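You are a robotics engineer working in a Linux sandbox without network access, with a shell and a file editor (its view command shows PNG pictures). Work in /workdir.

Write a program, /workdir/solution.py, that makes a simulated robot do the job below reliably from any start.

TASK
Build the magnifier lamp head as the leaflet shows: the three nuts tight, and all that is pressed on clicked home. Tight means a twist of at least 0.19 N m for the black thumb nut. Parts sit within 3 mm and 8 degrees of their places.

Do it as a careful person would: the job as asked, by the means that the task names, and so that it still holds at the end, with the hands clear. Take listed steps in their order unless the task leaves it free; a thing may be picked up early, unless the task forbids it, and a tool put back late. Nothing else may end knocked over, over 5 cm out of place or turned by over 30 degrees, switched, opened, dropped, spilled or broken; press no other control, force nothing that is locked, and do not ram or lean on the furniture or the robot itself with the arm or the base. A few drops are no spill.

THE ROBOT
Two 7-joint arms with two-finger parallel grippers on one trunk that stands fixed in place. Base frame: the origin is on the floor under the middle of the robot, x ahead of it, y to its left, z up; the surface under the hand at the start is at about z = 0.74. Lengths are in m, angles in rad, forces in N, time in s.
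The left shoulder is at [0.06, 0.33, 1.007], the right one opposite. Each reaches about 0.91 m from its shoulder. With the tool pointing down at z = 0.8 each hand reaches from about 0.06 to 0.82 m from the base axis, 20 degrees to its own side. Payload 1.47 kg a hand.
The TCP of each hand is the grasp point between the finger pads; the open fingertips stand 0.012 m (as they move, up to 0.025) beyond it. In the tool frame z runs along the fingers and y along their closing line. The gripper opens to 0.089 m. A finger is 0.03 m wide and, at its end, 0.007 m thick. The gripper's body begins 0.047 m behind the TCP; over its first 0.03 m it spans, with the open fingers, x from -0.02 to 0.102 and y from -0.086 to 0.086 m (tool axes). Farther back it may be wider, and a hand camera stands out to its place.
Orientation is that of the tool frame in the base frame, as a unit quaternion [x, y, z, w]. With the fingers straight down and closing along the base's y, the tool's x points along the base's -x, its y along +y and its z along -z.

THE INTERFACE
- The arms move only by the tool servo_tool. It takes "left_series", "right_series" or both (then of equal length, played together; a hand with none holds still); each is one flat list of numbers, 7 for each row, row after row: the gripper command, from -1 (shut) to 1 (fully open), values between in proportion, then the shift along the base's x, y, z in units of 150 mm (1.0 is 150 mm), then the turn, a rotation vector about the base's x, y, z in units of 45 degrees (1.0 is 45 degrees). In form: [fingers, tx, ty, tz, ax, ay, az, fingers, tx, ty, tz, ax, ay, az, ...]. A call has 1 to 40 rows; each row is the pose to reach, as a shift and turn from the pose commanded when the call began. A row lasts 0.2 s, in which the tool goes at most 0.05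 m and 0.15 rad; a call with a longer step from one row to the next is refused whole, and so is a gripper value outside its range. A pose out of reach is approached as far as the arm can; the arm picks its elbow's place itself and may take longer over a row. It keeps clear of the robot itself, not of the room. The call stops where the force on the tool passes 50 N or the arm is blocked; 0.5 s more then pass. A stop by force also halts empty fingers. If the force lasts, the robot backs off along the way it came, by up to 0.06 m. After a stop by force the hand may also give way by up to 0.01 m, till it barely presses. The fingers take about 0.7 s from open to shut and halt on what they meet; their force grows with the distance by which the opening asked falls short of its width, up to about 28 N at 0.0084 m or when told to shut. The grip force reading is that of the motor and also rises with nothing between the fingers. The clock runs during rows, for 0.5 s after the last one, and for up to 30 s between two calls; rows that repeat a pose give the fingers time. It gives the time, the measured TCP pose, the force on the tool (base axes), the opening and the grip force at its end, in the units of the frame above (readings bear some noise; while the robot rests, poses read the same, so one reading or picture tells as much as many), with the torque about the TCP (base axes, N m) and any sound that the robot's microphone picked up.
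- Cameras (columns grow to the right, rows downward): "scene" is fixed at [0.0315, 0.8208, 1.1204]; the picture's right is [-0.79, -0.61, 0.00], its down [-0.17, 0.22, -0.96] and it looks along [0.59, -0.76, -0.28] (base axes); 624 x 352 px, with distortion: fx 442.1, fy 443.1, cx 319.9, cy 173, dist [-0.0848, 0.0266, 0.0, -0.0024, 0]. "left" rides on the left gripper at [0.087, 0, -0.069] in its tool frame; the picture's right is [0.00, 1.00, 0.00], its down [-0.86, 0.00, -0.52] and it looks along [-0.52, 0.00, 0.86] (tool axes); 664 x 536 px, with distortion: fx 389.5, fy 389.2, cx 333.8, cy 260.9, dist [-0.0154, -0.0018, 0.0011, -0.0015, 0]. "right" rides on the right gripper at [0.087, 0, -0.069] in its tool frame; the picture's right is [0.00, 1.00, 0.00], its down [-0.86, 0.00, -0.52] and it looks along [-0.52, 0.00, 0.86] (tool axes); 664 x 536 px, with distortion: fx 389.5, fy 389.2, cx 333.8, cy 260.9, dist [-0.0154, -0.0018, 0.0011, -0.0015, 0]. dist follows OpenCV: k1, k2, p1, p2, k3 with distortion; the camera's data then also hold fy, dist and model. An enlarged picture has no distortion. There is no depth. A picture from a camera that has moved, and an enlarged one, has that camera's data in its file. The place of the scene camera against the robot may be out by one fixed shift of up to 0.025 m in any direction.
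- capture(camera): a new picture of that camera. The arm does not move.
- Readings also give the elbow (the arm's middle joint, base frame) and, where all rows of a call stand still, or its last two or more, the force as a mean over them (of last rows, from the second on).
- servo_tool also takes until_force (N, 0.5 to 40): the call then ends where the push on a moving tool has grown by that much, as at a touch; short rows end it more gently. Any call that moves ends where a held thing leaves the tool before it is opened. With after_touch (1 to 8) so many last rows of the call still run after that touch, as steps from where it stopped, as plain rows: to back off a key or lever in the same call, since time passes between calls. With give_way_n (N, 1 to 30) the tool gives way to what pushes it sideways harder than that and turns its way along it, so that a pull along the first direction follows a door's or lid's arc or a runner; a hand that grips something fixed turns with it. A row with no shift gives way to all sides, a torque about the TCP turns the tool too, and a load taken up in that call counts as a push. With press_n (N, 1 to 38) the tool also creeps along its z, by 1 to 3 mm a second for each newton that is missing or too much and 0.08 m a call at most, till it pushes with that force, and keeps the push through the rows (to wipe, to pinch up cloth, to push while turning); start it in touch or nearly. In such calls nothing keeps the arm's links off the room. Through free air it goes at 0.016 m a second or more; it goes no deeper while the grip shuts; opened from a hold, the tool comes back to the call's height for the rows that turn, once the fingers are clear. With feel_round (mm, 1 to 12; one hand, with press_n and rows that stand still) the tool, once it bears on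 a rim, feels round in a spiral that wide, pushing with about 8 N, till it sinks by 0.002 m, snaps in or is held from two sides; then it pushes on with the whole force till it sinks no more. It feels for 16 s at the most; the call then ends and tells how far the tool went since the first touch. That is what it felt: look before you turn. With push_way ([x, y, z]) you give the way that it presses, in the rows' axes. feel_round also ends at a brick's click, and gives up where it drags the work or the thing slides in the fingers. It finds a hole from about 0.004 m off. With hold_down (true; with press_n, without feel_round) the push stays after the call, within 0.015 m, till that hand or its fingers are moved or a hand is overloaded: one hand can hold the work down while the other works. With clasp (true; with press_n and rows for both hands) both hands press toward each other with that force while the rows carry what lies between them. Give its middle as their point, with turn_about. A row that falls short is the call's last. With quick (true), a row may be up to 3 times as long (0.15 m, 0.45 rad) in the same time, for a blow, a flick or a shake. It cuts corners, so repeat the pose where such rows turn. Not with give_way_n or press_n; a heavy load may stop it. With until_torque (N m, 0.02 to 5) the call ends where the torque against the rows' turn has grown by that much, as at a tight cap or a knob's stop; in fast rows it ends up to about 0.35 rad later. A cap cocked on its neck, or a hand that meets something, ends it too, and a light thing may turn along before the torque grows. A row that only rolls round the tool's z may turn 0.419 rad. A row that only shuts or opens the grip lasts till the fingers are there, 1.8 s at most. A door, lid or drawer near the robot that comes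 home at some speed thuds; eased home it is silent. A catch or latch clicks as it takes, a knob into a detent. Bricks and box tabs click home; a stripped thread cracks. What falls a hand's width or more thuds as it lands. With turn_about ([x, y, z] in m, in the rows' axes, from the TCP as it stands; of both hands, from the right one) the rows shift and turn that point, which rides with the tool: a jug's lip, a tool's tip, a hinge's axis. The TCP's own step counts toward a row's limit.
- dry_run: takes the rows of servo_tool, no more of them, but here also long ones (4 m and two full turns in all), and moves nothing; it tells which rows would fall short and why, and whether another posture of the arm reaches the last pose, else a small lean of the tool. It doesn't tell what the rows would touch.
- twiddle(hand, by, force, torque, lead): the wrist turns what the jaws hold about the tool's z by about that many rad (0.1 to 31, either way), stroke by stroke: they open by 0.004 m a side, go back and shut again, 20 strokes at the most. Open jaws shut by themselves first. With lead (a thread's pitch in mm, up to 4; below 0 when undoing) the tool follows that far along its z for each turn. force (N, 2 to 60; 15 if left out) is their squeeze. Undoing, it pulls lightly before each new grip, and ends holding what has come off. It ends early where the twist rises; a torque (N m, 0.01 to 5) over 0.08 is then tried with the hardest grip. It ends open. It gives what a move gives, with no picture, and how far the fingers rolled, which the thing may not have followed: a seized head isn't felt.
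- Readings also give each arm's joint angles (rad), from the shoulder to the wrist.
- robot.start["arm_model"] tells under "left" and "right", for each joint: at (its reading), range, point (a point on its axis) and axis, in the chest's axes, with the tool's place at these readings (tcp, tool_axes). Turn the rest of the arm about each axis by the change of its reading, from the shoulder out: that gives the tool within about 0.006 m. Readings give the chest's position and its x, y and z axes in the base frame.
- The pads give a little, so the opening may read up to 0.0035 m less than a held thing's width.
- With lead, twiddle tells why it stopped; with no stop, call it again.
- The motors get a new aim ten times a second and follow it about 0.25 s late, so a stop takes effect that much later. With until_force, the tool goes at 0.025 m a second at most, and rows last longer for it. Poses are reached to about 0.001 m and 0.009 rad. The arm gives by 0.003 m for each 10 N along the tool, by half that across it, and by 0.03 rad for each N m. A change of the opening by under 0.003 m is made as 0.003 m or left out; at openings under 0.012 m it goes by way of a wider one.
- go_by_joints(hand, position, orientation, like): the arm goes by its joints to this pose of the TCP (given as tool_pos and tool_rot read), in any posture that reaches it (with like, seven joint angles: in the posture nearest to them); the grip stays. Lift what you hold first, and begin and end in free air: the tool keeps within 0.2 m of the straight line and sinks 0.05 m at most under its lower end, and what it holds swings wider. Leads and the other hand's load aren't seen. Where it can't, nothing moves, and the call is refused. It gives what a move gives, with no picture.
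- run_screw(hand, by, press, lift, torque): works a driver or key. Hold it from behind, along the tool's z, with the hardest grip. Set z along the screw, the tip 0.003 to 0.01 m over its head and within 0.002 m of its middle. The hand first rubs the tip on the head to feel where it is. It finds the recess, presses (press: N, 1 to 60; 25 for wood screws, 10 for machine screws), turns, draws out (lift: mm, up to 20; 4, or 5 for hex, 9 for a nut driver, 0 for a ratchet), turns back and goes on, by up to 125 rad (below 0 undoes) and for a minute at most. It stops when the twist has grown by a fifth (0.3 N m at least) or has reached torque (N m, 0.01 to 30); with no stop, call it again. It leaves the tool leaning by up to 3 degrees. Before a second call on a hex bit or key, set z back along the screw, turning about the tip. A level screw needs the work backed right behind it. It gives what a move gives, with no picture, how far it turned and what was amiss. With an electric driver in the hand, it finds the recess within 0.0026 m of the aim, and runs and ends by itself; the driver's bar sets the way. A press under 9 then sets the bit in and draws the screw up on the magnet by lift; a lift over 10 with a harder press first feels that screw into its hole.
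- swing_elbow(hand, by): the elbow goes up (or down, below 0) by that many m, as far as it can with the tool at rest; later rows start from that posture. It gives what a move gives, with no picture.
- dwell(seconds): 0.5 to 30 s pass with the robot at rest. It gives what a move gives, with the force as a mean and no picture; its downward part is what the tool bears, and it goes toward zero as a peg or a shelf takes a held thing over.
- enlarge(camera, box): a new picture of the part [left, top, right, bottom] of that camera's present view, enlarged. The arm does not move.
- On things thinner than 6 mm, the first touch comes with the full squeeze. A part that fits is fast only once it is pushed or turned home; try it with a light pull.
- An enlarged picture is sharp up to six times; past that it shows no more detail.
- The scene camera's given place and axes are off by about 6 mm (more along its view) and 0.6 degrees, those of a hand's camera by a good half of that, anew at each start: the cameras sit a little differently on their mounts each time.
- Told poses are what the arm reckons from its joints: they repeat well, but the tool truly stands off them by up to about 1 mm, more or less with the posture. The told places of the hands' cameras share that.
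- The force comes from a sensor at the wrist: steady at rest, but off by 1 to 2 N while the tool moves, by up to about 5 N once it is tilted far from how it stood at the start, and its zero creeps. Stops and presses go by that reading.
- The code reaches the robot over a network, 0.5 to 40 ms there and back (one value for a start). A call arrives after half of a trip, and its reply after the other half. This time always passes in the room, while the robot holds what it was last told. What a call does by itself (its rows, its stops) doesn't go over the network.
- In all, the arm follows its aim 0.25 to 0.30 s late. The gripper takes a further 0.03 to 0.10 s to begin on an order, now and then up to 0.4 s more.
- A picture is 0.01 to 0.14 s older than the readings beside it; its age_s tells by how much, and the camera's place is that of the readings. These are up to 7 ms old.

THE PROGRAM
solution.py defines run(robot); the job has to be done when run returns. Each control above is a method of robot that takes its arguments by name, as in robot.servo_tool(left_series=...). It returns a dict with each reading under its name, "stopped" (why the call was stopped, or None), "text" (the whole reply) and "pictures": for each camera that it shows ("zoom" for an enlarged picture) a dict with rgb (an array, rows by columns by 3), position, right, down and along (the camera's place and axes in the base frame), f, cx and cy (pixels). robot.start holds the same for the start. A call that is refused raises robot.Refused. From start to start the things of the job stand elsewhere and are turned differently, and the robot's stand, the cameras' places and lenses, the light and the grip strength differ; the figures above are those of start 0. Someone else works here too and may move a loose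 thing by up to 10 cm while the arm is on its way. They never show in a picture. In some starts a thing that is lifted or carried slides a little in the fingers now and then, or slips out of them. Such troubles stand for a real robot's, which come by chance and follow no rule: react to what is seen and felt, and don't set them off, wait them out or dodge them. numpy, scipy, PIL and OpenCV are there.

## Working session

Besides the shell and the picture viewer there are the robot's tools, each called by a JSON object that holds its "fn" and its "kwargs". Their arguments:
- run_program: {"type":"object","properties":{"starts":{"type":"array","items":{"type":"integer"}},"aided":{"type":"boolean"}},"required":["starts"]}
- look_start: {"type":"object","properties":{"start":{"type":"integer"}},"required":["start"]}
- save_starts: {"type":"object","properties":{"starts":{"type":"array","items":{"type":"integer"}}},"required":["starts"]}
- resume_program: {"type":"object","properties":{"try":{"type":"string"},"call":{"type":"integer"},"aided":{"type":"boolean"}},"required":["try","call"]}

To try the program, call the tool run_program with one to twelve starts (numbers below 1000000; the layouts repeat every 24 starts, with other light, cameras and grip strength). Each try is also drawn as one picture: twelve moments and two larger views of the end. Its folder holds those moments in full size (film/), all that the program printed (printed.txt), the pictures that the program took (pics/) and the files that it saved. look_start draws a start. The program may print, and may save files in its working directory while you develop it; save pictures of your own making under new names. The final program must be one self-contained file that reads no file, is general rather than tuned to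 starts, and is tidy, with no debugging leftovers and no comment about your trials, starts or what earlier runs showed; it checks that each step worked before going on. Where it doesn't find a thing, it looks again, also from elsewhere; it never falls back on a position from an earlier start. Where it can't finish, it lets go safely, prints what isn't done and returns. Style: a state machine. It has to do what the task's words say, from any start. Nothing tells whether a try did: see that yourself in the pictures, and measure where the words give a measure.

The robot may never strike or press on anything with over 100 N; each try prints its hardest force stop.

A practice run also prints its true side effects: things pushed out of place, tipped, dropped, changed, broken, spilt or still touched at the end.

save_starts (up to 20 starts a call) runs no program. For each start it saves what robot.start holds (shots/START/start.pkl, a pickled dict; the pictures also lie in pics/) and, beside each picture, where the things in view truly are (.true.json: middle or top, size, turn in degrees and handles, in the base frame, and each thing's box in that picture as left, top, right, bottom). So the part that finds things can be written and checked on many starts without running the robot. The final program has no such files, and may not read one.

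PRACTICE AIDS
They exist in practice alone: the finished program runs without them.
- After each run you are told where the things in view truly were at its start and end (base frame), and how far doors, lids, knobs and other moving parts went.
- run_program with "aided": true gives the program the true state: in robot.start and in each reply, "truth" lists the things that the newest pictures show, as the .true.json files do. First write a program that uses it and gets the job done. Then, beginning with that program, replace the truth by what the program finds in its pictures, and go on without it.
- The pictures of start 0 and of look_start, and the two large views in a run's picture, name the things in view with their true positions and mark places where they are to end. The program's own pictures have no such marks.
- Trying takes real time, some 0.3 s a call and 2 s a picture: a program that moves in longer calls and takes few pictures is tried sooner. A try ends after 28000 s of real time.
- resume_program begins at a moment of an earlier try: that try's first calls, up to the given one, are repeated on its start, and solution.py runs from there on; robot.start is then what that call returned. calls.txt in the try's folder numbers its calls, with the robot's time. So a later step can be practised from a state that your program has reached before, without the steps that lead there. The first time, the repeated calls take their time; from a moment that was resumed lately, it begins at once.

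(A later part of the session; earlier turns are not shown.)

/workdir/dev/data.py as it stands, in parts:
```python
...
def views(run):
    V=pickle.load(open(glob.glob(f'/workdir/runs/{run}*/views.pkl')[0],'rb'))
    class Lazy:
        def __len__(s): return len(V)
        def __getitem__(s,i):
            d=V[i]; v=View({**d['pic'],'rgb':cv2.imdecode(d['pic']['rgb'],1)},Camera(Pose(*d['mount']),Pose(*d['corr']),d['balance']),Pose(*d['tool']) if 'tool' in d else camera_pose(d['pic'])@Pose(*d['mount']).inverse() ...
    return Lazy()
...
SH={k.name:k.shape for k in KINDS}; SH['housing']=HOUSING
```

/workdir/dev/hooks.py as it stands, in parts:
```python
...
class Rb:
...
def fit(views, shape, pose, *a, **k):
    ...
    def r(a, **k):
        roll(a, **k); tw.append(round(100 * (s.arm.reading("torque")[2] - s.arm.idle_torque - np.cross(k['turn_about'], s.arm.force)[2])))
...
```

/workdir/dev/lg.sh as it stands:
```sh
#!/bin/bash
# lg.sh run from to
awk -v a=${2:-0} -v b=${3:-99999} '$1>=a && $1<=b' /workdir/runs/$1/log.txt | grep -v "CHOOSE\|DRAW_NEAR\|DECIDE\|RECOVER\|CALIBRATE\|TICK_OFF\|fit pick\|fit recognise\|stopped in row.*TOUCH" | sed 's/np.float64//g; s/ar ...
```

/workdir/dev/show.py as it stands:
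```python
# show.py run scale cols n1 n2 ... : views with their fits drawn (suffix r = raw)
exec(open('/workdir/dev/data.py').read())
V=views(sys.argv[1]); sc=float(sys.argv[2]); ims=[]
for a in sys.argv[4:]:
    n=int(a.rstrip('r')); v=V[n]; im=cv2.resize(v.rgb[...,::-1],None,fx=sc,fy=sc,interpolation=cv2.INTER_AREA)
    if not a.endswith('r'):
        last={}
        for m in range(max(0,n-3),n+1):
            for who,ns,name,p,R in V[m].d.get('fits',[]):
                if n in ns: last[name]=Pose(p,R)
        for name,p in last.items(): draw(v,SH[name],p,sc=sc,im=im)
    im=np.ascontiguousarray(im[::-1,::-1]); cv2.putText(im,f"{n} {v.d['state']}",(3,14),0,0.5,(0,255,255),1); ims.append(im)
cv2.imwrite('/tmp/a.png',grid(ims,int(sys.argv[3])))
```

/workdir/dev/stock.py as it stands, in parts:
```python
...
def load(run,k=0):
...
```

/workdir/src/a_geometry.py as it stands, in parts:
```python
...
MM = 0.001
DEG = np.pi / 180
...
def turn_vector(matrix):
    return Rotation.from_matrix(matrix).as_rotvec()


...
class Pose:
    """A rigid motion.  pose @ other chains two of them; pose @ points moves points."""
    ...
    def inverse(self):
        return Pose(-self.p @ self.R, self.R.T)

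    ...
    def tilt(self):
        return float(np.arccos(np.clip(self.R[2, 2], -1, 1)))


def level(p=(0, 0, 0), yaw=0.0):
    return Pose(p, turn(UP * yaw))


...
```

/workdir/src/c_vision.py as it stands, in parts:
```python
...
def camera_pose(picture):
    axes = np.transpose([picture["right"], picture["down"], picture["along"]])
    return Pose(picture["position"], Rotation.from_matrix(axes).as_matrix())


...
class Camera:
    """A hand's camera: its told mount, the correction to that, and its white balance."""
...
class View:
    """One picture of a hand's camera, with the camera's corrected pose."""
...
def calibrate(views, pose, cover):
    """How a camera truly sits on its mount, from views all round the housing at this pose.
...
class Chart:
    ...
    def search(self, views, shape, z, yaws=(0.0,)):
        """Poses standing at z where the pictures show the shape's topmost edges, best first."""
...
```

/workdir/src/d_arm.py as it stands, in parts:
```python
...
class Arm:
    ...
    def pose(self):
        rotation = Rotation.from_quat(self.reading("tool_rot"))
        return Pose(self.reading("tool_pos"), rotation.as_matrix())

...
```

{"fn": "run_program", "kwargs": {"starts": [1,2,3,4,6,7,8,10,12], "aided": true}}

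```text
start 1: the program ran to its end; ended at 440 s after 322 calls; force stops 0; side effects: none; picture: runs/034_start1/film.png
truly, at the start (base frame, m): cushion ring middle [0.789, -0.276, 0.754], turned -128.0 degrees; magnifier lens middle [0.636, -0.3, 0.757], turned -66.0 degrees; clamp ring middle [0.741, -0.133, 0.756], turned -90.0 degrees; black thumb nut middle [0.541, -0.093, 0.757], turned 5.0 degrees; black thumb nut middle [0.476, 0.037, 0.749], turned 29.0 degrees; black thumb nut middle [0.63, -0.188, 0.757], turned 158.0 degrees; yellow bulb unit middle [0.564, 0.212, 0.759], turned -55.0 degrees; yellow bulb unit middle [0.488, 0.293, 0.759], turned -17.0 degrees; yellow bulb unit middle [0.522, 0.344, 0.759], turned -173.0 degrees; purple bulb unit middle [0.565, 0.258, 0.759], turned 56.0 degrees; purple bulb unit middle [0.496, 0.422, 0.759], turned -84.0 degrees; purple bulb unit middle [0.472, 0.343, 0.749], turned -66.0 degrees; lamp driver middle [0.63, -0.093, 0.76], turned -118.0 degrees; red plug-in fuse middle [0.548, -0.252, 0.755], turned -62.0 degrees; neck hood middle [0.769, 0.137, 0.768], turned -90.0 degrees; dimmer knob middle [0.769, -0.021, 0.758], turned -90.0 degrees
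truly, at the end (base frame, m): cushion ring middle [0.606, 0.058, 0.762], turned -67.0 degrees; clamp ring middle [0.741, -0.133, 0.756], turned -90.0 degrees; black thumb nut middle [0.541, -0.093, 0.757], turned 5.0 degrees; black thumb nut middle [0.476, 0.037, 0.749], turned 29.0 degrees; black thumb nut middle [0.63, -0.188, 0.757], turned 158.0 degrees; yellow bulb unit middle [0.564, 0.212, 0.759], turned -55.0 degrees; yellow bulb unit middle [0.488, 0.293, 0.759], turned -17.0 degrees; yellow bulb unit middle [0.522, 0.344, 0.759], turned -173.0 degrees; purple bulb unit middle [0.565, 0.258, 0.759], turned 56.0 degrees; purple bulb unit middle [0.496, 0.422, 0.759], turned -84.0 degrees; purple bulb unit middle [0.472, 0.343, 0.749], turned -66.0 degrees; lamp driver middle [0.63, -0.093, 0.76], turned -118.0 degrees; neck hood middle [0.769, 0.137, 0.768], turned -90.0 degrees; dimmer knob middle [0.769, -0.021, 0.758], turned -90.0 degrees; diffuser ring middle [0.696, 0.319, 0.759], turned -90.0 degrees
ALIGN: the fingers hold 0.0 mm, not the cushion ring
ALIGN: the fingers hold 0.0 mm, not the cushion ring
open 0 slack 0
time 440.4 calls 322 views 69

start 2: the program ran to its end; ended at 591 s after 375 calls; force stops 0; side effects: none; picture: runs/034_start2/film.png
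truly, at the start (base frame, m): cushion ring middle [0.746, -0.273, 0.754], turned -90.0 degrees; magnifier lens middle [0.601, -0.279, 0.757], turned 58.0 degrees; clamp ring middle [0.741, -0.133, 0.756], turned -90.0 degrees; black thumb nut middle [0.471, -0.248, 0.752], turned -90.0 degrees; black thumb nut middle [0.531, -0.143, 0.757], turned -90.0 degrees; black thumb nut middle [0.502, -0.185, 0.757], turned -54.0 degrees; yellow bulb unit middle [0.567, 0.191, 0.759], turned -72.0 degrees; yellow bulb unit middle [0.495, 0.474, 0.749], turned 31.0 degrees; yellow bulb unit middle [0.468, 0.436, 0.749], turned 89.0 degrees; purple bulb unit middle [0.466, 0.089, 0.749], turned 167.0 degrees; purple bulb unit middle [0.537, 0.467, 0.749], turned 92.0 degrees; purple bulb unit middle [0.521, 0.388, 0.759], turned 19.0 degrees; lamp driver middle [0.828, -0.268, 0.756], turned 121.0 degrees; red plug-in fuse middle [0.498, -0.301, 0.755], turned 154.0 degrees; neck hood middle [0.769, 0.137, 0.768], turned -90.0 degrees; dimmer knob middle [0.769, -0.021, 0.758], turned -90.0 degrees
truly, at the end (base frame, m): cushion ring middle [0.605, 0.057, 0.762], turned -50.0 degrees; magnifier lens middle [0.523, -0.02, 0.778], turned 124.0 degrees; clamp ring middle [0.741, -0.133, 0.756], turned -90.0 degrees; black thumb nut middle [0.531, -0.143, 0.757], turned -90.0 degrees; black thumb nut middle [0.502, -0.185, 0.757], turned -54.0 degrees; yellow bulb unit middle [0.567, 0.191, 0.759], turned -72.0 degrees; yellow bulb unit middle [0.495, 0.474, 0.749], turned 31.0 degrees; yellow bulb unit middle [0.468, 0.436, 0.749], turned 89.0 degrees; purple bulb unit middle [0.466, 0.089, 0.749], turned 167.0 degrees; purple bulb unit middle [0.537, 0.467, 0.749],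 turned 92.0 degrees; purple bulb unit middle [0.521, 0.388, 0.759], turned 19.0 degrees; lamp driver middle [0.828, -0.268, 0.756], turned 121.0 degrees; neck hood middle [0.769, 0.137, 0.768], turned -90.0 degrees; dimmer knob middle [0.769, -0.021, 0.758], turned -90.0 degrees; diffuser ring middle [0.725, 0.41, 0.759], turned 174.0 degrees; blue plug middle [0.58, -0.539, 0.746], turned 90.0 degrees
ALIGN: the fingers hold 0.0 mm, not the magnifier lens
ALIGN: the fingers hold 0.0 mm, not the magnifier lens
CHOOSE: no magnifier lens is in sight
CHOOSE: no magnifier lens is in sight
CHOOSE: no magnifier lens is in sight
open 1 slack 0
time 591.2 calls 375 views 89

start 3: the program ran to its end; ended at 963 s after 657 calls; force stops 0; side effects: none; picture: runs/034_start3/film.png
truly, at the start (base frame, m): cushion ring middle [0.785, -0.181, 0.754], turned 164.0 degrees; magnifier lens middle [0.621, -0.173, 0.757], turned -90.0 degrees; clamp ring middle [0.741, -0.033, 0.756], turned -90.0 degrees; black thumb nut middle [0.503, 0.025, 0.757], turned 44.0 degrees; black thumb nut middle [0.531, -0.043, 0.757], turned -90.0 degrees; black thumb nut middle [0.504, -0.104, 0.757], turned -65.0 degrees; yellow bulb unit middle [0.648, 0.307, 0.759], turned -165.0 degrees; yellow bulb unit middle [0.505, 0.402, 0.759], turned -180.0 degrees; yellow bulb unit middle [0.466, 0.391, 0.749], turned -95.0 degrees; purple bulb unit middle [0.496, 0.519, 0.759], turned -160.0 degrees; purple bulb unit middle [0.539, 0.473, 0.759], turned -27.0 degrees; purple bulb unit middle [0.49, 0.582, 0.749], turned 8.0 degrees; lamp driver middle [0.594, 0.021, 0.76], turned 30.0 degrees; red plug-in fuse middle [0.606, -0.068, 0.759], turned -90.0 degrees;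 neck hood middle [0.769, 0.237, 0.768], turned -90.0 degrees; dimmer knob middle [0.645, -0.034, 0.758], turned -127.0 degrees
truly, at the end (base frame, m): cushion ring middle [0.605, 0.157, 0.762], turned -95.0 degrees; magnifier lens middle [0.606, 0.158, 0.774], turned -83.0 degrees; clamp ring middle [0.617, 0.157, 0.788], turned -90.0 degrees; black thumb nut middle [0.503, 0.025, 0.757], turned 44.0 degrees; black thumb nut middle [0.531, -0.043, 0.757], turned -90.0 degrees; black thumb nut middle [0.504, -0.104, 0.757], turned -65.0 degrees; yellow bulb unit middle [0.622, 0.339, 0.759], turned -3.0 degrees; yellow bulb unit middle [0.505, 0.402, 0.759], turned -180.0 degrees; yellow bulb unit middle [0.466, 0.391, 0.749], turned -95.0 degrees; purple bulb unit middle [0.496, 0.519, 0.759], turned -160.0 degrees; purple bulb unit middle [0.539, 0.473, 0.759], turned -27.0 degrees; purple bulb unit middle [0.49, 0.582, 0.749], turned 8.0 degrees; lamp driver middle [0.594, 0.021, 0.76], turned 30.0 degrees; red plug-in fuse middle [0.606, -0.068, 0.759], turned -90.0 degrees; neck hood middle [0.769, 0.237, 0.768], turned -90.0 degrees; dimmer knob middle [0.645, -0.034, 0.758], turned -127.0 degrees
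PICK: the right hand did not get where it was sent
ALIGN: the fingers hold 0.0 mm, not the clamp ring
ALIGN: the fingers hold 0.0 mm, not the clamp ring
CHOOSE: no clamp ring is in sight
CHOOSE: no clamp ring is in sight
open 0 slack 0
time 963.1 calls 657 views 147

start 4: the program ran to its end; ended at 682 s after 411 calls; force stops 0; side effects: none; picture: runs/034_start4/film.png
truly, at the start (base frame, m): cushion ring middle [0.74, -0.235, 0.754], turned 90.0 degrees; magnifier lens middle [0.621, -0.223, 0.757], turned -90.0 degrees; clamp ring middle [0.741, -0.083, 0.756], turned -90.0 degrees; black thumb nut middle [0.561, -0.04, 0.757], turned -86.0 degrees; black thumb nut middle [0.569, -0.305, 0.749], turned 17.0 degrees; black thumb nut middle [0.606, -0.126, 0.757], turned -21.0 degrees; yellow bulb unit middle [0.539, 0.247, 0.759], turned -90.0 degrees; yellow bulb unit middle [0.647, 0.504, 0.759], turned -136.0 degrees; yellow bulb unit middle [0.488, 0.237, 0.759], turned 155.0 degrees; purple bulb unit middle [0.473, 0.334, 0.749], turned 47.0 degrees; purple bulb unit middle [0.496, 0.463, 0.759], turned -162.0 degrees; purple bulb unit middle [0.489, 0.375, 0.759], turned -97.0 degrees; lamp driver middle [0.466, -0.096, 0.75], turned 80.0 degrees; red plug-in fuse middle [0.537, -0.099, 0.755], turned -1.0 degrees; neck hood middle [0.769, 0.187, 0.768], turned -90.0 degrees; dimmer knob middle [0.474, 0.099, 0.752], turned -12.0 degrees
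truly, at the end (base frame, m): cushion ring middle [0.74, -0.235, 0.754], turned 90.0 degrees; magnifier lens middle [0.621, -0.223, 0.757], turned -90.0 degrees; clamp ring middle [0.741, -0.083, 0.756], turned -90.0 degrees; black thumb nut middle [0.561, -0.04, 0.757], turned -86.0 degrees; black thumb nut middle [0.569, -0.304, 0.749], turned 17.0 degrees; black thumb nut middle [0.606, -0.126, 0.757], turned -21.0 degrees; yellow bulb unit middle [0.539, 0.247, 0.759], turned -90.0 degrees; yellow bulb unit middle [0.647, 0.504, 0.759], turned -136.0 degrees; yellow bulb unit middle [0.488, 0.237, 0.759], turned 155.0 degrees; purple bulb unit middle [0.473, 0.334, 0.749], turned 47.0 degrees; purple bulb unit middle [0.496, 0.463, 0.759], turned -162.0 degrees; purple bulb unit middle [0.489, 0.375, 0.759], turned -97.0 degrees; lamp driver middle [0.466, -0.096, 0.75], turned 80.0 degrees; red plug-in fuse middle [0.537, -0.099, 0.755], turned -1.0 degrees; neck hood middle [0.686, 0.365, 0.768], turned -75.0 degrees; dimmer knob middle [0.474, 0.099, 0.752], turned -13.0 degrees
ALIGN: the fingers hold 0.0 mm, not the neck hood
ALIGN: the fingers hold 0.0 mm, not the neck hood
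INSERT: something is in the way of the left hand
CHOOSE: no neck hood is in sight
CHOOSE: no neck hood is in sight
open 1 slack 0
time 682.3 calls 411 views 95

start 6: the program ran to its end; ended at 458 s after 312 calls; force stops 0; side effects: none; picture: runs/034_start6/film.png
truly, at the start (base frame, m): cushion ring middle [0.746, -0.323, 0.754], turned -90.0 degrees; magnifier lens middle [0.621, -0.323, 0.757], turned -90.0 degrees; clamp ring middle [0.741, -0.183, 0.756], turned -90.0 degrees; black thumb nut middle [0.475, -0.174, 0.749], turned 50.0 degrees; black thumb nut middle [0.603, -0.193, 0.757], turned -157.0 degrees; black thumb nut middle [0.541, -0.355, 0.757], turned 42.0 degrees; yellow bulb unit middle [0.539, 0.147, 0.759], turned -90.0 degrees; yellow bulb unit middle [0.467, 0.398, 0.749], turned 169.0 degrees; yellow bulb unit middle [0.498, 0.25, 0.759], turned -108.0 degrees; purple bulb unit middle [0.473, -0.125, 0.749], turned 92.0 degrees; purple bulb unit middle [0.466, 0.353, 0.749], turned -88.0 degrees; purple bulb unit middle [0.558, 0.398, 0.759], turned 131.0 degrees; lamp driver middle [0.469, 0.104, 0.75], turned 2.0 degrees; red plug-in fuse middle [0.569, -0.251, 0.755], turned 119.0 degrees; neck hood middle [0.769, 0.087, 0.768], turned -90.0 degrees; dimmer knob middle [0.769, -0.071, 0.758], turned -90.0 degrees
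truly, at the end (base frame, m): cushion ring middle [0.746, -0.323, 0.754], turned -90.0 degrees; clamp ring middle [0.741, -0.183, 0.756], turned -90.0 degrees; black thumb nut middle [0.475, -0.174, 0.749], turned 50.0 degrees; black thumb nut middle [0.603, -0.194, 0.757], turned -157.0 degrees; black thumb nut middle [0.541, -0.355, 0.757], turned 42.0 degrees; yellow bulb unit middle [0.539, 0.147, 0.759], turned -90.0 degrees; yellow bulb unit middle [0.467, 0.398, 0.749], turned 169.0 degrees; yellow bulb unit middle [0.498, 0.25, 0.759], turned -108.0 degrees; purple bulb unit middle [0.473, -0.125, 0.749], turned 92.0 degrees; purple bulb unit middle [0.466, 0.353, 0.749], turned -88.0 degrees; purple bulb unit middle [0.558, 0.398, 0.759], turned 131.0 degrees; lamp driver middle [0.469, 0.104, 0.75], turned 2.0 degrees; red plug-in fuse middle [0.569, -0.251, 0.755], turned 119.0 degrees; neck hood middle [0.769, 0.087, 0.768], turned -90.0 degrees; dimmer knob middle [0.769, -0.071, 0.758], turned -90.0 degrees; diffuser ring middle [0.606, 0.007, 0.782], turned -120.0 degrees
ALIGN: the fingers hold 0.0 mm, not the diffuser ring
ALIGN: the fingers hold 0.0 mm, not the diffuser ring
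open 0 slack 0
time 457.8 calls 312 views 72

start 7: the program ran to its end; ended at 1122 s after 793 calls; force stops 0; side effects: lamp purple1 is still touched; picture: runs/034_start7/film.png
truly, at the start (base frame, m): cushion ring middle [0.746, -0.223, 0.754], turned -90.0 degrees; magnifier lens middle [0.621, -0.223, 0.757], turned -90.0 degrees; clamp ring middle [0.676, -0.082, 0.756], turned 105.0 degrees; black thumb nut middle [0.576, -0.033, 0.757], turned 179.0 degrees; black thumb nut middle [0.489, -0.085, 0.757], turned 165.0 degrees; black thumb nut middle [0.531, -0.202, 0.757], turned 19.0 degrees; yellow bulb unit middle [0.648, 0.239, 0.759], turned 52.0 degrees; yellow bulb unit middle [0.459, 0.08, 0.749], turned 85.0 degrees; yellow bulb unit middle [0.506, 0.41, 0.759], turned -29.0 degrees; purple bulb unit middle [0.56, 0.337, 0.759], turned 26.0 degrees; purple bulb unit middle [0.557, 0.525, 0.749], turned 17.0 degrees; purple bulb unit middle [0.465, 0.305, 0.749], turned 100.0 degrees; lamp driver middle [0.774, -0.305, 0.757], turned 118.0 degrees; red plug-in fuse middle [0.572, -0.15, 0.755], turned 106.0 degrees; neck hood middle [0.769, 0.187, 0.768], turned -90.0 degrees; dimmer knob middle [0.798, -0.033, 0.758], turned 179.0 degrees
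truly, at the end (base frame, m): cushion ring middle [0.746, -0.223, 0.754], turned -90.0 degrees; magnifier lens middle [0.621, -0.223, 0.757], turned -90.0 degrees; clamp ring middle [0.676, -0.082, 0.756], turned 105.0 degrees; black thumb nut middle [0.576, -0.033, 0.757], turned 179.0 degrees; black thumb nut middle [0.489, -0.085, 0.757], turned 165.0 degrees; black thumb nut middle [0.531, -0.202, 0.757], turned 19.0 degrees; yellow bulb unit middle [0.648, 0.239, 0.759], turned 52.0 degrees; yellow bulb unit middle [0.691, 0.091, 0.767], turned -135.0 degrees; yellow bulb unit middle [0.679, 0.149, 0.767], turned -53.0 degrees; purple bulb unit middle [0.56, 0.337, 0.759], turned 26.0 degrees; purple bulb unit middle [0.315, 0.448, 0.98], turned 9.0 degrees; purple bulb unit middle [0.607, 0.11, 0.759], turned 71.0 degrees; lamp driver middle [0.774, -0.305, 0.757], turned 118.0 degrees; red plug-in fuse middle [0.572, -0.15, 0.755], turned 106.0 degrees; neck hood middle [0.769, 0.187, 0.768], turned -90.0 degrees; dimmer knob middle [0.798, -0.033, 0.758], turned 179.0 degrees
ALIGN: the fingers hold 0.0 mm, not the yellow bulb unit
INSPECT: the purple bulb unit is not where it was
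DECIDE: no hand can get to the seat of the purple bulb unit
ALIGN: the fingers hold 0.0 mm, not the purple bulb unit
open 1 slack 0
time 1121.7 calls 793 views 137

start 8: the program ran to its end; ended at 586 s after 414 calls; force stops 0; side effects: none; picture: runs/034_start8/film.png
truly, at the start (base frame, m): cushion ring middle [0.746, -0.273, 0.754], turned -90.0 degrees; magnifier lens middle [0.497, -0.283, 0.757], turned -24.0 degrees; clamp ring middle [0.741, -0.133, 0.756], turned -90.0 degrees; black thumb nut middle [0.473, 0.02, 0.747], turned 141.0 degrees; black thumb nut middle [0.626, -0.322, 0.757], turned -40.0 degrees; black thumb nut middle [0.644, -0.157, 0.757], turned 68.0 degrees; yellow bulb unit middle [0.539, 0.197, 0.759], turned -90.0 degrees; yellow bulb unit middle [0.539, 0.362, 0.759], turned 54.0 degrees; yellow bulb unit middle [0.468, 0.326, 0.749], turned 91.0 degrees; purple bulb unit middle [0.476, 0.283, 0.749], turned -104.0 degrees; purple bulb unit middle [0.628, 0.477, 0.749], turned 125.0 degrees; purple bulb unit middle [0.499, 0.377, 0.759], turned -47.0 degrees; lamp driver middle [0.566, -0.136, 0.76], turned -33.0 degrees; red plug-in fuse middle [0.641, -0.235, 0.755], turned -127.0 degrees; neck hood middle [0.769, 0.137, 0.768], turned -90.0 degrees; dimmer knob middle [0.769, -0.021, 0.758], turned -90.0 degrees
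truly, at the end (base frame, m): cushion ring middle [0.746, -0.273, 0.754], turned -90.0 degrees; magnifier lens middle [0.497, -0.283, 0.757], turned -24.0 degrees; clamp ring middle [0.741, -0.133, 0.756], turned -90.0 degrees; black thumb nut middle [0.473, 0.02, 0.747], turned 141.0 degrees; black thumb nut middle [0.626, -0.322, 0.757], turned -40.0 degrees; black thumb nut middle [0.644, -0.157, 0.757], turned 68.0 degrees; yellow bulb unit middle [0.539, 0.197, 0.759], turned -90.0 degrees; yellow bulb unit middle [0.539, 0.362, 0.759], turned 54.0 degrees; yellow bulb unit middle [0.468, 0.326, 0.749], turned 91.0 degrees; purple bulb unit middle [0.476, 0.283, 0.749], turned -104.0 degrees; purple bulb unit middle [0.628, 0.477, 0.749], turned 125.0 degrees; purple bulb unit middle [0.499, 0.377, 0.759], turned -47.0 degrees; lamp driver middle [0.566, -0.136, 0.76], turned -33.0 degrees; red plug-in fuse middle [0.764, 0.094, 0.759], turned 0.0 degrees; neck hood middle [0.769, 0.137, 0.768], turned -90.0 degrees; dimmer knob middle [0.769, -0.021, 0.758], turned -90.0 degrees
ALIGN: the fingers hold 0.0 mm, not the fuse
DECIDE: no hand can take the fuse
DECIDE: no hand can take the fuse
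DECIDE: no hand can take the fuse
DECIDE: no hand can take the fuse
open 2 slack 0
time 586.0 calls 414 views 98

start 10: the program ran to its end; ended at 533 s after 386 calls; force stops 0; side effects: none; picture: runs/034_start10/film.png
truly, at the start (base frame, m): cushion ring middle [0.76, -0.275, 0.754], turned 3.0 degrees; magnifier lens middle [0.563, -0.289, 0.757], turned 10.0 degrees; clamp ring middle [0.741, -0.133, 0.756], turned -90.0 degrees; black thumb nut middle [0.632, -0.097, 0.757], turned 135.0 degrees; black thumb nut middle [0.476, -0.078, 0.749], turned -2.0 degrees; black thumb nut middle [0.644, -0.245, 0.757], turned 64.0 degrees; yellow bulb unit middle [0.539, 0.197, 0.759], turned -90.0 degrees; yellow bulb unit middle [0.499, 0.311, 0.759], turned 55.0 degrees; yellow bulb unit middle [0.668, 0.467, 0.749], turned 1.0 degrees; purple bulb unit middle [0.511, 0.247, 0.759], turned 145.0 degrees; purple bulb unit middle [0.502, 0.404, 0.759], turned -90.0 degrees; purple bulb unit middle [0.499, 0.21, 0.759], turned 13.0 degrees; lamp driver middle [0.46, -0.136, 0.753], turned 111.0 degrees; red plug-in fuse middle [0.626, -0.15, 0.755], turned 171.0 degrees; neck hood middle [0.769, 0.137, 0.768], turned -90.0 degrees; dimmer knob middle [0.769, -0.021, 0.758], turned -90.0 degrees
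truly, at the end (base frame, m): cushion ring middle [0.76, -0.275, 0.754], turned 3.0 degrees; clamp ring middle [0.741, -0.133, 0.756], turned -90.0 degrees; black thumb nut middle [0.632, -0.097, 0.757], turned 135.0 degrees; black thumb nut middle [0.476, -0.078, 0.749], turned -2.0 degrees; yellow bulb unit middle [0.539, 0.197, 0.759], turned -90.0 degrees; yellow bulb unit middle [0.499, 0.311, 0.759], turned 55.0 degrees; yellow bulb unit middle [0.668, 0.467, 0.749], turned 1.0 degrees; purple bulb unit middle [0.511, 0.247, 0.759], turned 145.0 degrees; purple bulb unit middle [0.502, 0.404, 0.759], turned -90.0 degrees; purple bulb unit middle [0.499, 0.21, 0.759], turned 13.0 degrees; lamp driver middle [0.46, -0.136, 0.753], turned 111.0 degrees; red plug-in fuse middle [0.626, -0.15, 0.755], turned 171.0 degrees; neck hood middle [0.749, 0.057, 0.777], turned -90.0 degrees; dimmer knob middle [0.778, 0.011, 0.76], turned 134.0 degrees; diffuser ring middle [0.706, 0.31, 0.759], turned -179.0 degrees; blue plug middle [0.58, -0.539, 0.746], turned 90.0 degrees
ALIGN: the fingers hold 0.0 mm, not the dimmer knob
DECIDE: no hand can take the dimmer knob
DECIDE: no hand can take the dimmer knob
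DECIDE: no hand can take the dimmer knob
DECIDE: no hand can take the dimmer knob
open 1 slack 0
time 533.3 calls 386 views 98

start 12: the program ran to its end; ended at 663 s after 428 calls; force stops 1, the hardest at 50 N; side effects: none; picture: runs/034_start12/film.png
truly, at the start (base frame, m): cushion ring middle [0.646, -0.373, 0.754], turned -90.0 degrees; magnifier lens middle [0.525, -0.404, 0.757], turned 6.0 degrees; clamp ring middle [0.641, -0.233, 0.756], turned -90.0 degrees; black thumb nut middle [0.37, -0.193, 0.752], turned -102.0 degrees; black thumb nut middle [0.632, -0.459, 0.747], turned -79.0 degrees; black thumb nut middle [0.439, -0.34, 0.757], turned 3.0 degrees; yellow bulb unit middle [0.439, 0.097, 0.759], turned -90.0 degrees; yellow bulb unit middle [0.455, 0.271, 0.759], turned -136.0 degrees; yellow bulb unit middle [0.431, 0.366, 0.749], turned -147.0 degrees; purple bulb unit middle [0.379, 0.363, 0.749], turned -123.0 degrees; purple bulb unit middle [0.4, 0.317, 0.759], turned -33.0 degrees; purple bulb unit middle [0.367, 0.223, 0.749], turned 82.0 degrees; lamp driver middle [0.374, -0.263, 0.757], turned 134.0 degrees; red plug-in fuse middle [0.449, -0.384, 0.755], turned 20.0 degrees; neck hood middle [0.669, 0.037, 0.768], turned -90.0 degrees; dimmer knob middle [0.669, -0.121, 0.758], turned -90.0 degrees
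truly, at the end (base frame, m): cushion ring middle [0.625, -0.323, 0.756], turned -133.0 degrees; magnifier lens middle [0.525, -0.404, 0.757], turned 6.0 degrees; clamp ring middle [0.642, -0.231, 0.756], turned -89.0 degrees; black thumb nut middle [0.37, -0.193, 0.752], turned -102.0 degrees; black thumb nut middle [0.632, -0.459, 0.747], turned -79.0 degrees; black thumb nut middle [0.439, -0.34, 0.757], turned 3.0 degrees; yellow bulb unit middle [0.439, 0.097, 0.759], turned -90.0 degrees; yellow bulb unit middle [0.455, 0.271, 0.759], turned -136.0 degrees; yellow bulb unit middle [0.431, 0.366, 0.749], turned -147.0 degrees; purple bulb unit middle [0.379, 0.363, 0.749], turned -123.0 degrees; purple bulb unit middle [0.4, 0.317, 0.759], turned -33.0 degrees; purple bulb unit middle [0.367, 0.223, 0.749], turned 82.0 degrees; lamp driver middle [0.374, -0.263, 0.757], turned 134.0 degrees; red plug-in fuse middle [0.449, -0.384, 0.755], turned 20.0 degrees; neck hood middle [0.669, 0.037, 0.768], turned -90.0 degrees; dimmer knob middle [0.669, -0.121, 0.758], turned -90.0 degrees
PICK: the fingers hold 0.0 mm, not the cushion ring
PICK: the fingers hold 0.0 mm, not the cushion ring
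PICK: the fingers hold 0.0 mm, not the cushion ring
PICK: the fingers hold 0.0 mm, not the cushion ring
PICK: the fingers hold 0.0 mm, not the cushion ring
open 4 slack 12
time 663.0 calls 428 views 98
```

```bash
cd /workdir; dev/lg.sh 034_start12 100 330 200; echo; dev/lg.sh 034_start3 100 200 200
```

```text
 138.4 recognise cushion ring [26, 27, 28] (([ 645.6, -370.4, 754.6]), 0.3, (0.3)) was [ 645.5 -371.2 755.1] TRUE [ 646. -373. 754.] T0 y-90.0 0.1s
 138.4 dry right row 6, 7, 8, 9, 10, 11 (row 6: joint 7 at its end (1 is at the shoulder); short b
 138.4 dry right row 8, 9, 10 (row 8: joint 7 at its end (1 is at the shoulder); short by 0.032 m 
 138.4 dry right row 8, 9, 10 (row 8: joint 7 at its end (1 is at the shoulder); short by 0.041 m 
 138.4 dry right row 9, 10 (row 9: joint 7 at its end (1 is at the shoulder); short by 0.048 m and
 138.4 plan right merit 4.22 w 8 pick [ 634.9 -331.3 778.8] pitch 0 twist 15 spin 45 rest None 0.5s
 138.4 PICK cushion ring #101 r tw -91/-115 e 1.20
 148.0 INSPECT cushion ring #106 r tw 30/15 e 1.22
 159.4 recognise cushion ring [30, 31, 32] (([ 651.3, -340.2, 754.6]), 0.5, (-0.9)) was [ 645.6 -370.4 754.6] TRUE [ 651. -342. 754.] T0 y-90.0 0.2s
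 159.4 dry right row 6, 7, 8, 9, 10, 11 (row 6: joint 7 at its end (1 is at the shoulder); short b
 159.4 dry right row 6, 7, 8, 9, 10, 11 (row 6: joint 7 at its end (1 is at the shoulder); short b
 159.4 dry right row 8, 9, 10 (row 8: joint 7 at its end (1 is at the shoulder); short by 0.035 m 
 159.4 dry right row 9, 10 (row 9: joint 7 at its end (1 is at the shoulder); short by 0.043 m and
 159.4 plan right merit 4.20 w 8 pick [ 672.1 -305.4 778.9] pitch 0 twist -33 spin -330 rest None 0.5s
 159.4 PICK cushion ring #122 r tw -90/-116 e 1.19
 164.2 swing right [0.2641, -0.281, 1.2191] 25 None
 184.3 TROUBLE the fingers hold 0.0 mm, not the cushion ring
 186.4 SURVEY cushion ring #144 r tw -25/-33 e 1.22
 229.5 stock [34, 35, 36, 37, 38, 39, 40, 41] cushio(653,-339) magnif(525,-402) clamp (629,-231) neck h(670,37) diffus(597,219) thumb (370,-190) thumb (436,-341) thumb (628,-452) thumb (505,-146) yell
 229.5 INSPECT cushion ring #175 r tw -5/-0 e 1.27
 271.0 fit refit [43, 44, 45] 649/824 moved [0.2 0.1 0. ] [-0.1 0.2 -0. ] at [504.3 -41.2 750.6]
 271.0 recognise cushion ring [43, 44, 45] None was [504.2 -41.3 763.1] TRUE [ 654. -341. 754.] T0 y-89.0 3.4s
 271.0 INSPECT cushion ring #185 r tw 101/115 e 1.26
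 285.2 recognise cushion ring [46, 47, 48] (([ 652.9, -338.3, 754.7]), 0.4, (-1.1)) was [ 653.2 -339.3 754.4] TRUE [ 654. -341. 754.] T0 y-89.0 0.1s
 285.2 dry right row 6, 7, 8, 9, 10, 11 (row 6: joint 7 at its end (1 is at the shoulder); short b
 285.2 dry right row 6, 7, 8, 9, 10, 11 (row 6: joint 7 at its end (1 is at the shoulder); short b
 285.2 dry right row 8, 9, 10 (row 8: joint 7 at its end (1 is at the shoulder); short by 0.035 m 
 285.2 dry right row 9, 10 (row 9: joint 7 at its end (1 is at the shoulder); short by 0.044 m and
 285.2 plan right merit 4.20 w 8 pick [ 673.8 -303.6 779. ] pitch 0 twist -34 spin -330 rest None 0.5s
 285.2 PICK cushion ring #201 r tw -108/-115 e 1.23
 305.0 #217 r {} [ 674.9 -301.7 781.9] F [0.8, -0.3, 0.8] Tz -0.01 gap 0.0 stopped in row 1 (right hand): the force on the tool passed its limit at 50 N (the readings are from after the stop); the com
 307.0 TROUBLE the fingers hold 0.0 mm, not the cushion ring
 309.1 SURVEY cushion ring #220 r tw -34/-34 e 1.22

 125.6 recognise cushion ring [26, 27, 28] (([ 784. , -181.3, 754.4]), 0.2, (-1.9)) was [ 784.2 -181.5 755. ] TRUE [ 785. -181. 754.] T0 y164.0 0.1s
 125.6 dry right row 6, 7, 8, 9, 10, 11 (row 6: joint 7 at its end (1 is at the shoulder); short b
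 125.6 dry right row 6, 7, 8, 9, 10, 11 (row 6: joint 7 at its end (1 is at the shoulder); short b
 125.6 dry right row 6, 7, 8, 9, 10, 11 (row 6: joint 7 at its end (1 is at the shoulder); short b
 125.6 dry right row 8, 9, 10 (row 8: joint 7 at its end (1 is at the shoulder); short by 0.043 m 
 125.6 dry right row 6, 7, 8, 9, 10, 11, 12 (row 6: joint 7 at its end (1 is at the shoulder); sho
 125.6 dry right row 8, 9, 10 (row 8: joint 7 at its end (1 is at the shoulder); short by 0.049 m 
 125.6 plan None 0.4s
 125.6 plan right merit 2.30 w 8 pick [ 744.5 -190.4 777.1] pitch 0 twist -88 spin None rest (([ 691.7, -180.3, 777.2]), 0, -43) 1.3s
 125.6 PICK cushion ring #104 r tw -100/-114 e 1.11
 151.9 SET_DOWN cushion ring #126 r tw -78/-88 e 1.12
 161.4 touch 2.5 [ 692.2 -180.3 777.7] [-0.1 0. 0.4] 
 164.8 INSPECT cushion ring #133 r tw -32/-44 e 1.18
 168.3 swing right [-0.091, -0.3091, 1.2631] 39 None
 182.5 recognise cushion ring [30, 31, 32] (([ 713.7, -145.4, 754.4]), 0.3, (46.8)) was [ 712.4 -145.2 754.7] TRUE [ 713. -145. 754.] T0 y-152.0 0.1s
 188.0 swing left [-0.078, 0.2689, 1.2641] 101 None
 189.4 plan right merit 3.04 w 8 pick [ 678. -126.2 778.6] pitch 0 twist 44 spin 105 rest None 0.4s
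 189.4 INSPECT cushion ring #149 l tw 101/100 e 1.26
```

```bash
cd /workdir && cat > /tmp/q.py <<'EOF'
exec(open('/workdir/dev/data.py').read())
for run in ('034_start12','034_start3'):
    V=views(run)
    print(run)
    for i in list(range(0,4))+list(range(4,34,3)):
        v=V[i]; m=v.tool.inverse()@v.told; m0=Pose(*v.d['mount'])
        print(i,v.d['side'],v.d['state'],m.p*1e3,turn_vector(m.R@m0.R.T)/DEG*10,'corr',v.d['corr'][0]*1e3,turn_vector(v.d['corr'][1])/DEG*10)
EOF
python3 /tmp/q.py; python3 dev/show.py 034_start12 0.5 4 26 27 28 29 30 31 32 33 46 47 48 49
```

```text
034_start12
0 None None [ 86.8   0.2 -70.3] [0. 0. 0.] corr [0. 0. 0.] [0. 0. 0.]
1 None None [ 85.7   0.5 -69.3] [0. 0. 0.] corr [0. 0. 0.] [0. 0. 0.]
2 left EXPLORE [ 86.9   0.2 -70.2] [-0.3 -0.4  0.8] corr [0. 0. 0.] [0. 0. 0.]
3 left EXPLORE [ 86.4  -0.  -70.2] [-0.3  0.7  0.2] corr [0. 0. 0.] [0. 0. 0.]
4 left CALIBRATE [ 86.6   0.1 -70.1] [-0.   0.2  0. ] corr [0. 0. 0.] [0. 0. 0.]
7 left CALIBRATE [ 86.6  -0.2 -70.2] [-1.2 -0.  -0. ] corr [0. 0. 0.] [0. 0. 0.]
10 left CALIBRATE [ 86.6   0.1 -70.2] [-0.4 -0.8  1.1] corr [0. 0. 0.] [0. 0. 0.]
13 right CALIBRATE [ 87.4   0.7 -69. ] [ 0.6 -0.3  0.3] corr [0. 0. 0.] [0. 0. 0.]
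16 right CALIBRATE [ 86.5  -1.3 -69.6] [-0.6  1.3 -0.1] corr [0. 0. 0.] [0. 0. 0.]
19 right SURVEY [ 86.3  -0.9 -69.1] [-0.5  1.3 -0.1] corr [ 1.5  1.9 -0.1] [-1.3 -4.3  3.2]
22 left SURVEY [ 87.    0.1 -70.5] [-0.5  0.2  0.9] corr [ 3.2 -3.1 -4.4] [-1.  -2.2 -2.9]
25 left SURVEY [ 86.4   0.2 -70.3] [ 0.1 -0.2  0.4] corr [ 3.2 -3.1 -4.4] [-1.  -2.2 -2.9]
28 right INSPECT [ 85.8  -0.6 -69.3] [ 0.5  1.4 -0.2] corr [ 1.5  1.9 -0.1] [-1.3 -4.3  3.2]
31 right INSPECT [ 87.3  -1.1 -69.3] [-0.2 -0.2 -0.8] corr [ 1.5  1.9 -0.1] [-1.3 -4.3  3.2]
034_start3
0 None None [ 86.9   0.2 -70.2] [0. 0. 0.] corr [0. 0. 0.] [0. 0. 0.]
1 None None [ 87.6  -0.7 -69.2] [0. 0. 0.] corr [0. 0. 0.] [0. 0. 0.]
2 left EXPLORE [ 86.4  -0.2 -70.2] [ 1.   0.1 -0.3] corr [0. 0. 0.] [0. 0. 0.]
3 left EXPLORE [ 86.9  -0.3 -70. ] [ 0.6  0.4 -0.6] corr [0. 0. 0.] [0. 0. 0.]
4 left CALIBRATE [ 87.1   0.  -70.2] [ 0.9 -0.5  0. ] corr [0. 0. 0.] [0. 0. 0.]
7 left CALIBRATE [ 86.6   0.1 -70.2] [ 1.7  2.1 -1.5] corr [0. 0. 0.] [0. 0. 0.]
10 left CALIBRATE [ 86.6  -0.5 -70.4] [-0.9  1.  -1. ] corr [0. 0. 0.] [0. 0. 0.]
13 right CALIBRATE [ 86.1  -1.  -69.7] [-0.7  1.9 -0. ] corr [0. 0. 0.] [0. 0. 0.]
16 right CALIBRATE [ 86.3   1.  -69.3] [1.  0.7 0.3] corr [0. 0. 0.] [0. 0. 0.]
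19 right SURVEY [ 86.6   1.1 -69.4] [1.3 0.9 0.5] corr [ 0.3 -0.1 -2.8] [ 1.4 -3.  -2.4]
22 left SURVEY [ 86.7  -0.1 -70.1] [-0.7  0.3 -0.5] corr [ 2.  -4.2  6.4] [-4.2  1.2  0.2]
25 left SURVEY [ 86.9  -0.1 -70.2] [ 2.1  0.8 -0.8] corr [ 2.  -4.2  6.4] [-4.2  1.2  0.2]
28 right INSPECT [ 87.4   0.9 -69.6] [ 1.6  1.4 -0.1] corr [ 0.3 -0.1 -2.8] [ 1.4 -3.  -2.4]
31 left INSPECT [ 86.9   0.2 -70.1] [1.2 2.1 0.6] corr [ 2.  -4.2  6.4] [-4.2  1.2  0.2]
```

View /tmp/a.png

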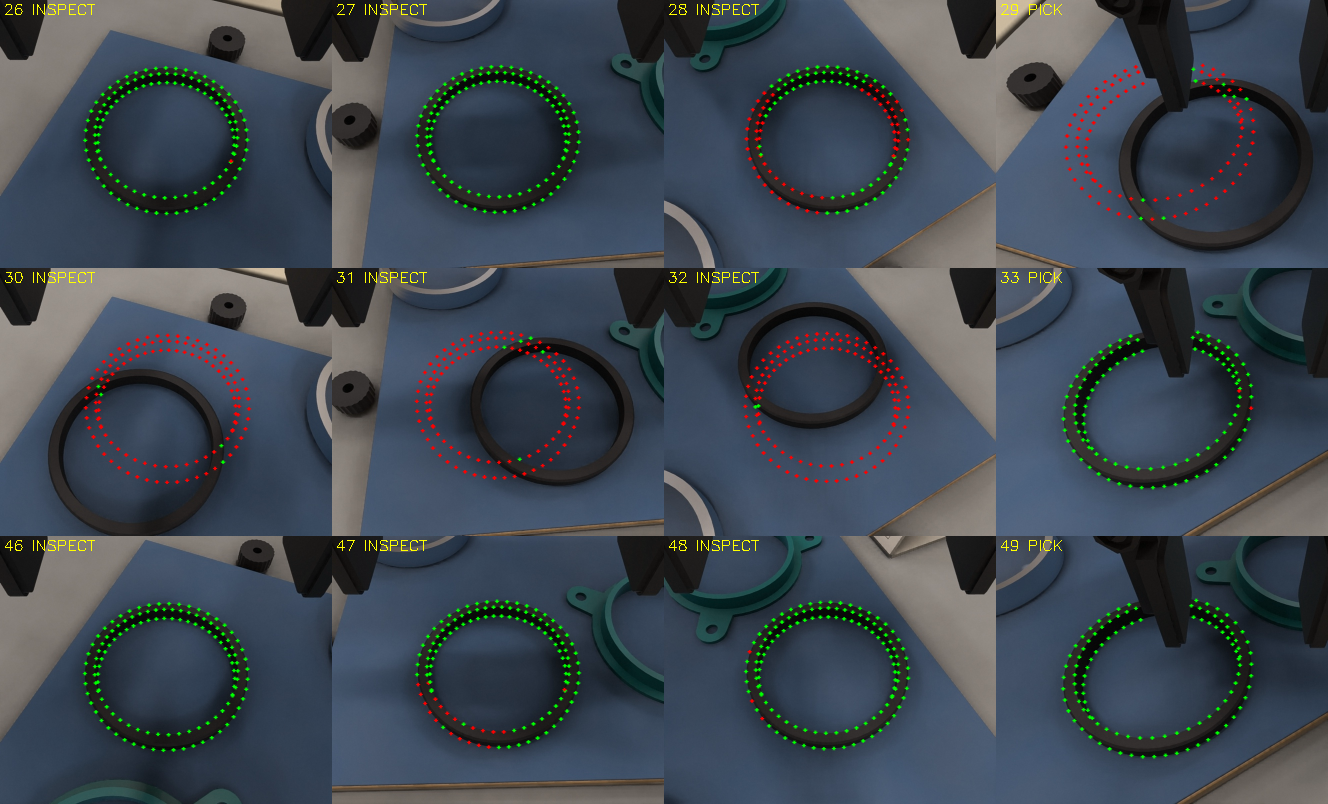

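```bash
cd /workdir && cat > /tmp/q.py <<'EOF'
exec(open('/workdir/dev/data.py').read())
np.set_printoptions(precision=2)
for run in ('034_start12','034_start3','034_start7','034_start1'):
    V=pickle.load(open(glob.glob(f'/workdir/runs/{run}/views.pkl')[0],'rb'))
    for side in ('left','right'):
        A=[];b=[];W=[];ds=[d for d in V[2:] if d['side']==side]
        for d in ds:
            t=Pose(*d['tool']); c=camera_pose(d['pic'])
            A.append(np.hstack([t.R,np.eye(3)])); b.append(c.p-t.p); W.append(turn_vector(t.R.T@c.R@Pose(*d['mount']).R.T))
        A=np.vstack(A); b=np.concatenate(b); x=np.linalg.solve(A.T@A+np.diag([0,0,0,0,0,1e-2]),A.T@b); r=(b-A@x).reshape(-1,3)
        print(run,side,len(ds),'mount',x[:3]*1e3,'base',x[3:]*1e3,'res',r.std(0)*1e3,'rot sd deg',np.std(W,0)/DEG)
EOF
python3 /tmp/q.py; python3 - <<'EOF'
import pickle
V=pickle.load(open('/workdir/runs/034_start12/views.pkl','rb'))
print({k:v for k,v in V[30]['pic'].items() if k!='rgb'}); print(V[30]['tool'])
EOF
sed -n 1,3p /workdir/runs/034_start12/calls.txt | cut -c1-300; sed -n 214,219p /workdir/runs/034_start12/calls.txt | cut -c1-200
```

```text
034_start12 left 29 mount [ 86.64   0.   -70.05] base [-0.02  0.14  0.21] res [0.13 0.11 0.17] rot sd deg [0.06 0.05 0.05]
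034_start12 right 67 mount [ 86.67  -0.04 -69.38] base [ 0.83  0.72 -0.11] res [0.18 0.18 0.17] rot sd deg [0.05 0.06 0.05]
034_start3 left 90 mount [ 86.67   0.02 -69.33] base [-0.06 -0.16  0.84] res [0.19 0.16 0.16] rot sd deg [0.1  0.09 0.05]
034_start3 right 55 mount [ 86.66  -0.01 -69.81] base [-0.91 -0.51 -0.6 ] res [0.14 0.19 0.17] rot sd deg [0.1  0.07 0.05]
034_start7 left 98 mount [ 86.72   0.02 -68.74] base [-0.01 -0.15  1.3 ] res [0.19 0.15 0.17] rot sd deg [0.06 0.06 0.04]
034_start7 right 37 mount [ 86.64   0.01 -69.55] base [-0.6  -0.63 -0.32] res [0.15 0.15 0.17] rot sd deg [0.05 0.05 0.05]
034_start1 left 40 mount [ 86.69   0.01 -70.15] base [-0.11  0.05 -0.12] res [0.17 0.19 0.16] rot sd deg [0.07 0.08 0.05]
034_start1 right 27 mount [ 87.31  -0.01 -69.16] base [-0.68  0.5  -0.29] res [0.19 0.13 0.15] rot sd deg [0.09 0.08 0.04]
{'position': array([ 0.6153, -0.2888,  0.9087]), 'right': array([ 0.9341,  0.3572, -0.0035]), 'down': array([ 0.3062, -0.7959,  0.5223]), 'along': array([ 0.1838, -0.4889, -0.8528]), 'f': 620.7, 'cx': 331.3, 'cy': 303.3, 'age_s': 0.084}
(array([ 0.6453, -0.3707,  0.84  ]), array([[-0.35886413,  0.93338817, -0.00174915],
       [ 0.93337616,  0.35884812, -0.00608   ],
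       [-0.00504732, -0.00381451, -0.99997999]]))
1 3.4 s servo_tool
2 4.8 s swing_elbow
3 6.1 s servo_tool
214 303.2 s dwell
215 303.9 s servo_tool
216 305.0 s dwell
217 306.0 s servo_tool
218 307.0 s dwell
219 307.7 s servo_tool
```

```bash
cd /workdir && cat > /tmp/q.py <<'EOF'
exec(open('/workdir/dev/data.py').read())
np.set_printoptions(precision=2)
def mk(d,variant,cam):
    t=Pose(*d['tool']); c=camera_pose(d['pic']); m=Pose(*d['mount'])
    told={0:c,1:Pose(t.p+c.R@m.R.T@m.p,c.R),2:t@m}[variant]
    pic={**d['pic'],'rgb':cv2.imdecode(d['pic']['rgb'],1),'position':told.p,'right':told.R[:,0],'down':told.R[:,1],'along':told.R[:,2]}
    return View(pic,cam,t,d['gap'])
for run in sys.argv[1:]:
    V=pickle.load(open(glob.glob(f'/workdir/runs/{run}/views.pkl')[0],'rb'))
    import re
    l=[q for q in open(f'/workdir/runs/{run}/log.txt') if ' stock [' in q][0]; m=re.search(r'housing \[(.*?)\] tilt.*yaw (\S+) mat',l); H=level(np.array(m[1].split(),float)*MM,float(m[2])*DEG)
    for side in ('left','right'):
        out=[]
        for variant in (0,1,2):
            ds=[d for d in V if d['side']==side and d['state']=='CALIBRATE']; cam=Camera(Pose(*ds[0]['mount']))
            cam.correction,Hc=calibrate([mk(d,variant,cam) for d in ds],H,[])
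            devs=[]
            for d in V:
                for who,ns,name,p,R in d.get('fits',[]):
                    if len(ns)==3 and d['side']==side and who in('recognise','refit'):
                        vs=[mk(V[n],variant,cam) for n in ns]; sh=SH[name]
                        r=fit(vs,sh,Pose(p,R),(5,5,5,6,6,8),(4,3,2,1.5,1,.8,.8))
                        if r.share<0.6: continue
                        ps=[fit([v],sh,r.pose,(5,5,.01,.01,.01,2),(3,2,1.5,1,.8,.8)).pose.p[:2] for v in vs]
                        devs.append(np.linalg.norm(np.std(ps,0))*1e3)
            out.append(f'v{variant}: {np.mean(devs) if devs else 0:.2f} ({len(devs)}) H {Hc.p[:2]*1e3}')
        print(run,side,*out,flush=True)
EOF
(python3 /tmp/q.py 034_start12 034_start3 034_start2 > /tmp/s1.txt & python3 /tmp/q.py 034_start7 034_start1 034_start4 > /tmp/s2.txt; wait); cat /tmp/s1.txt /tmp/s2.txt
```

```text
034_start12 left v0: 0.00 (0) H [506.65 -42.95] v1: 0.00 (0) H [506.65 -43.04] v2: 0.00 (0) H [506.7  -42.88]
034_start12 right v0: 0.36 (9) H [504.44 -41.41] v1: 0.34 (9) H [503.6  -41.99] v2: 0.34 (9) H [503.67 -41.84]
034_start3 left v0: 0.14 (13) H [606.5  157.31] v1: 0.11 (13) H [606.39 157.41] v2: 0.13 (13) H [606.07 157.28]
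034_start3 right v0: 0.09 (5) H [605.11 156.72] v1: 0.08 (5) H [606.   157.22] v2: 0.14 (5) H [605.74 157.04]
034_start2 left v0: 0.26 (4) H [606.63  57.44] v1: 0.15 (4) H [606.53  57.41] v2: 0.20 (4) H [606.37  57.45]
034_start2 right v0: 0.16 (3) H [607.3   57.79] v1: 0.15 (3) H [606.34  57.43] v2: 0.15 (3) H [606.23  57.51]
034_start7 left v0: 0.00 (0) H [605.59 107.61] v1: 0.00 (0) H [605.62 107.63] v2: 0.00 (0) H [605.62 107.55]
034_start7 right v0: 0.12 (3) H [606.2 105.9] v1: 0.10 (3) H [606.88 106.4 ] v2: 0.11 (3) H [606.8  106.28]
034_start1 left v0: 0.21 (4) H [606.42  57.41] v1: 0.16 (4) H [606.31  57.38] v2: 0.19 (4) H [606.1   57.22]
034_start1 right v0: 0.08 (2) H [605.8   58.06] v1: 0.16 (2) H [606.42  57.46] v2: 0.12 (2) H [606.12  57.18]
034_start4 left v0: 0.12 (4) H [606.   107.36] v1: 0.15 (4) H [606.09 107.4 ] v2: 0.16 (4) H [606.23 107.35]
034_start4 right v0: 0.00 (0) H [605.52 106.66] v1: 0.00 (0) H [605.65 107.5 ] v2: 0.00 (0) H [605.82 107.46]
```

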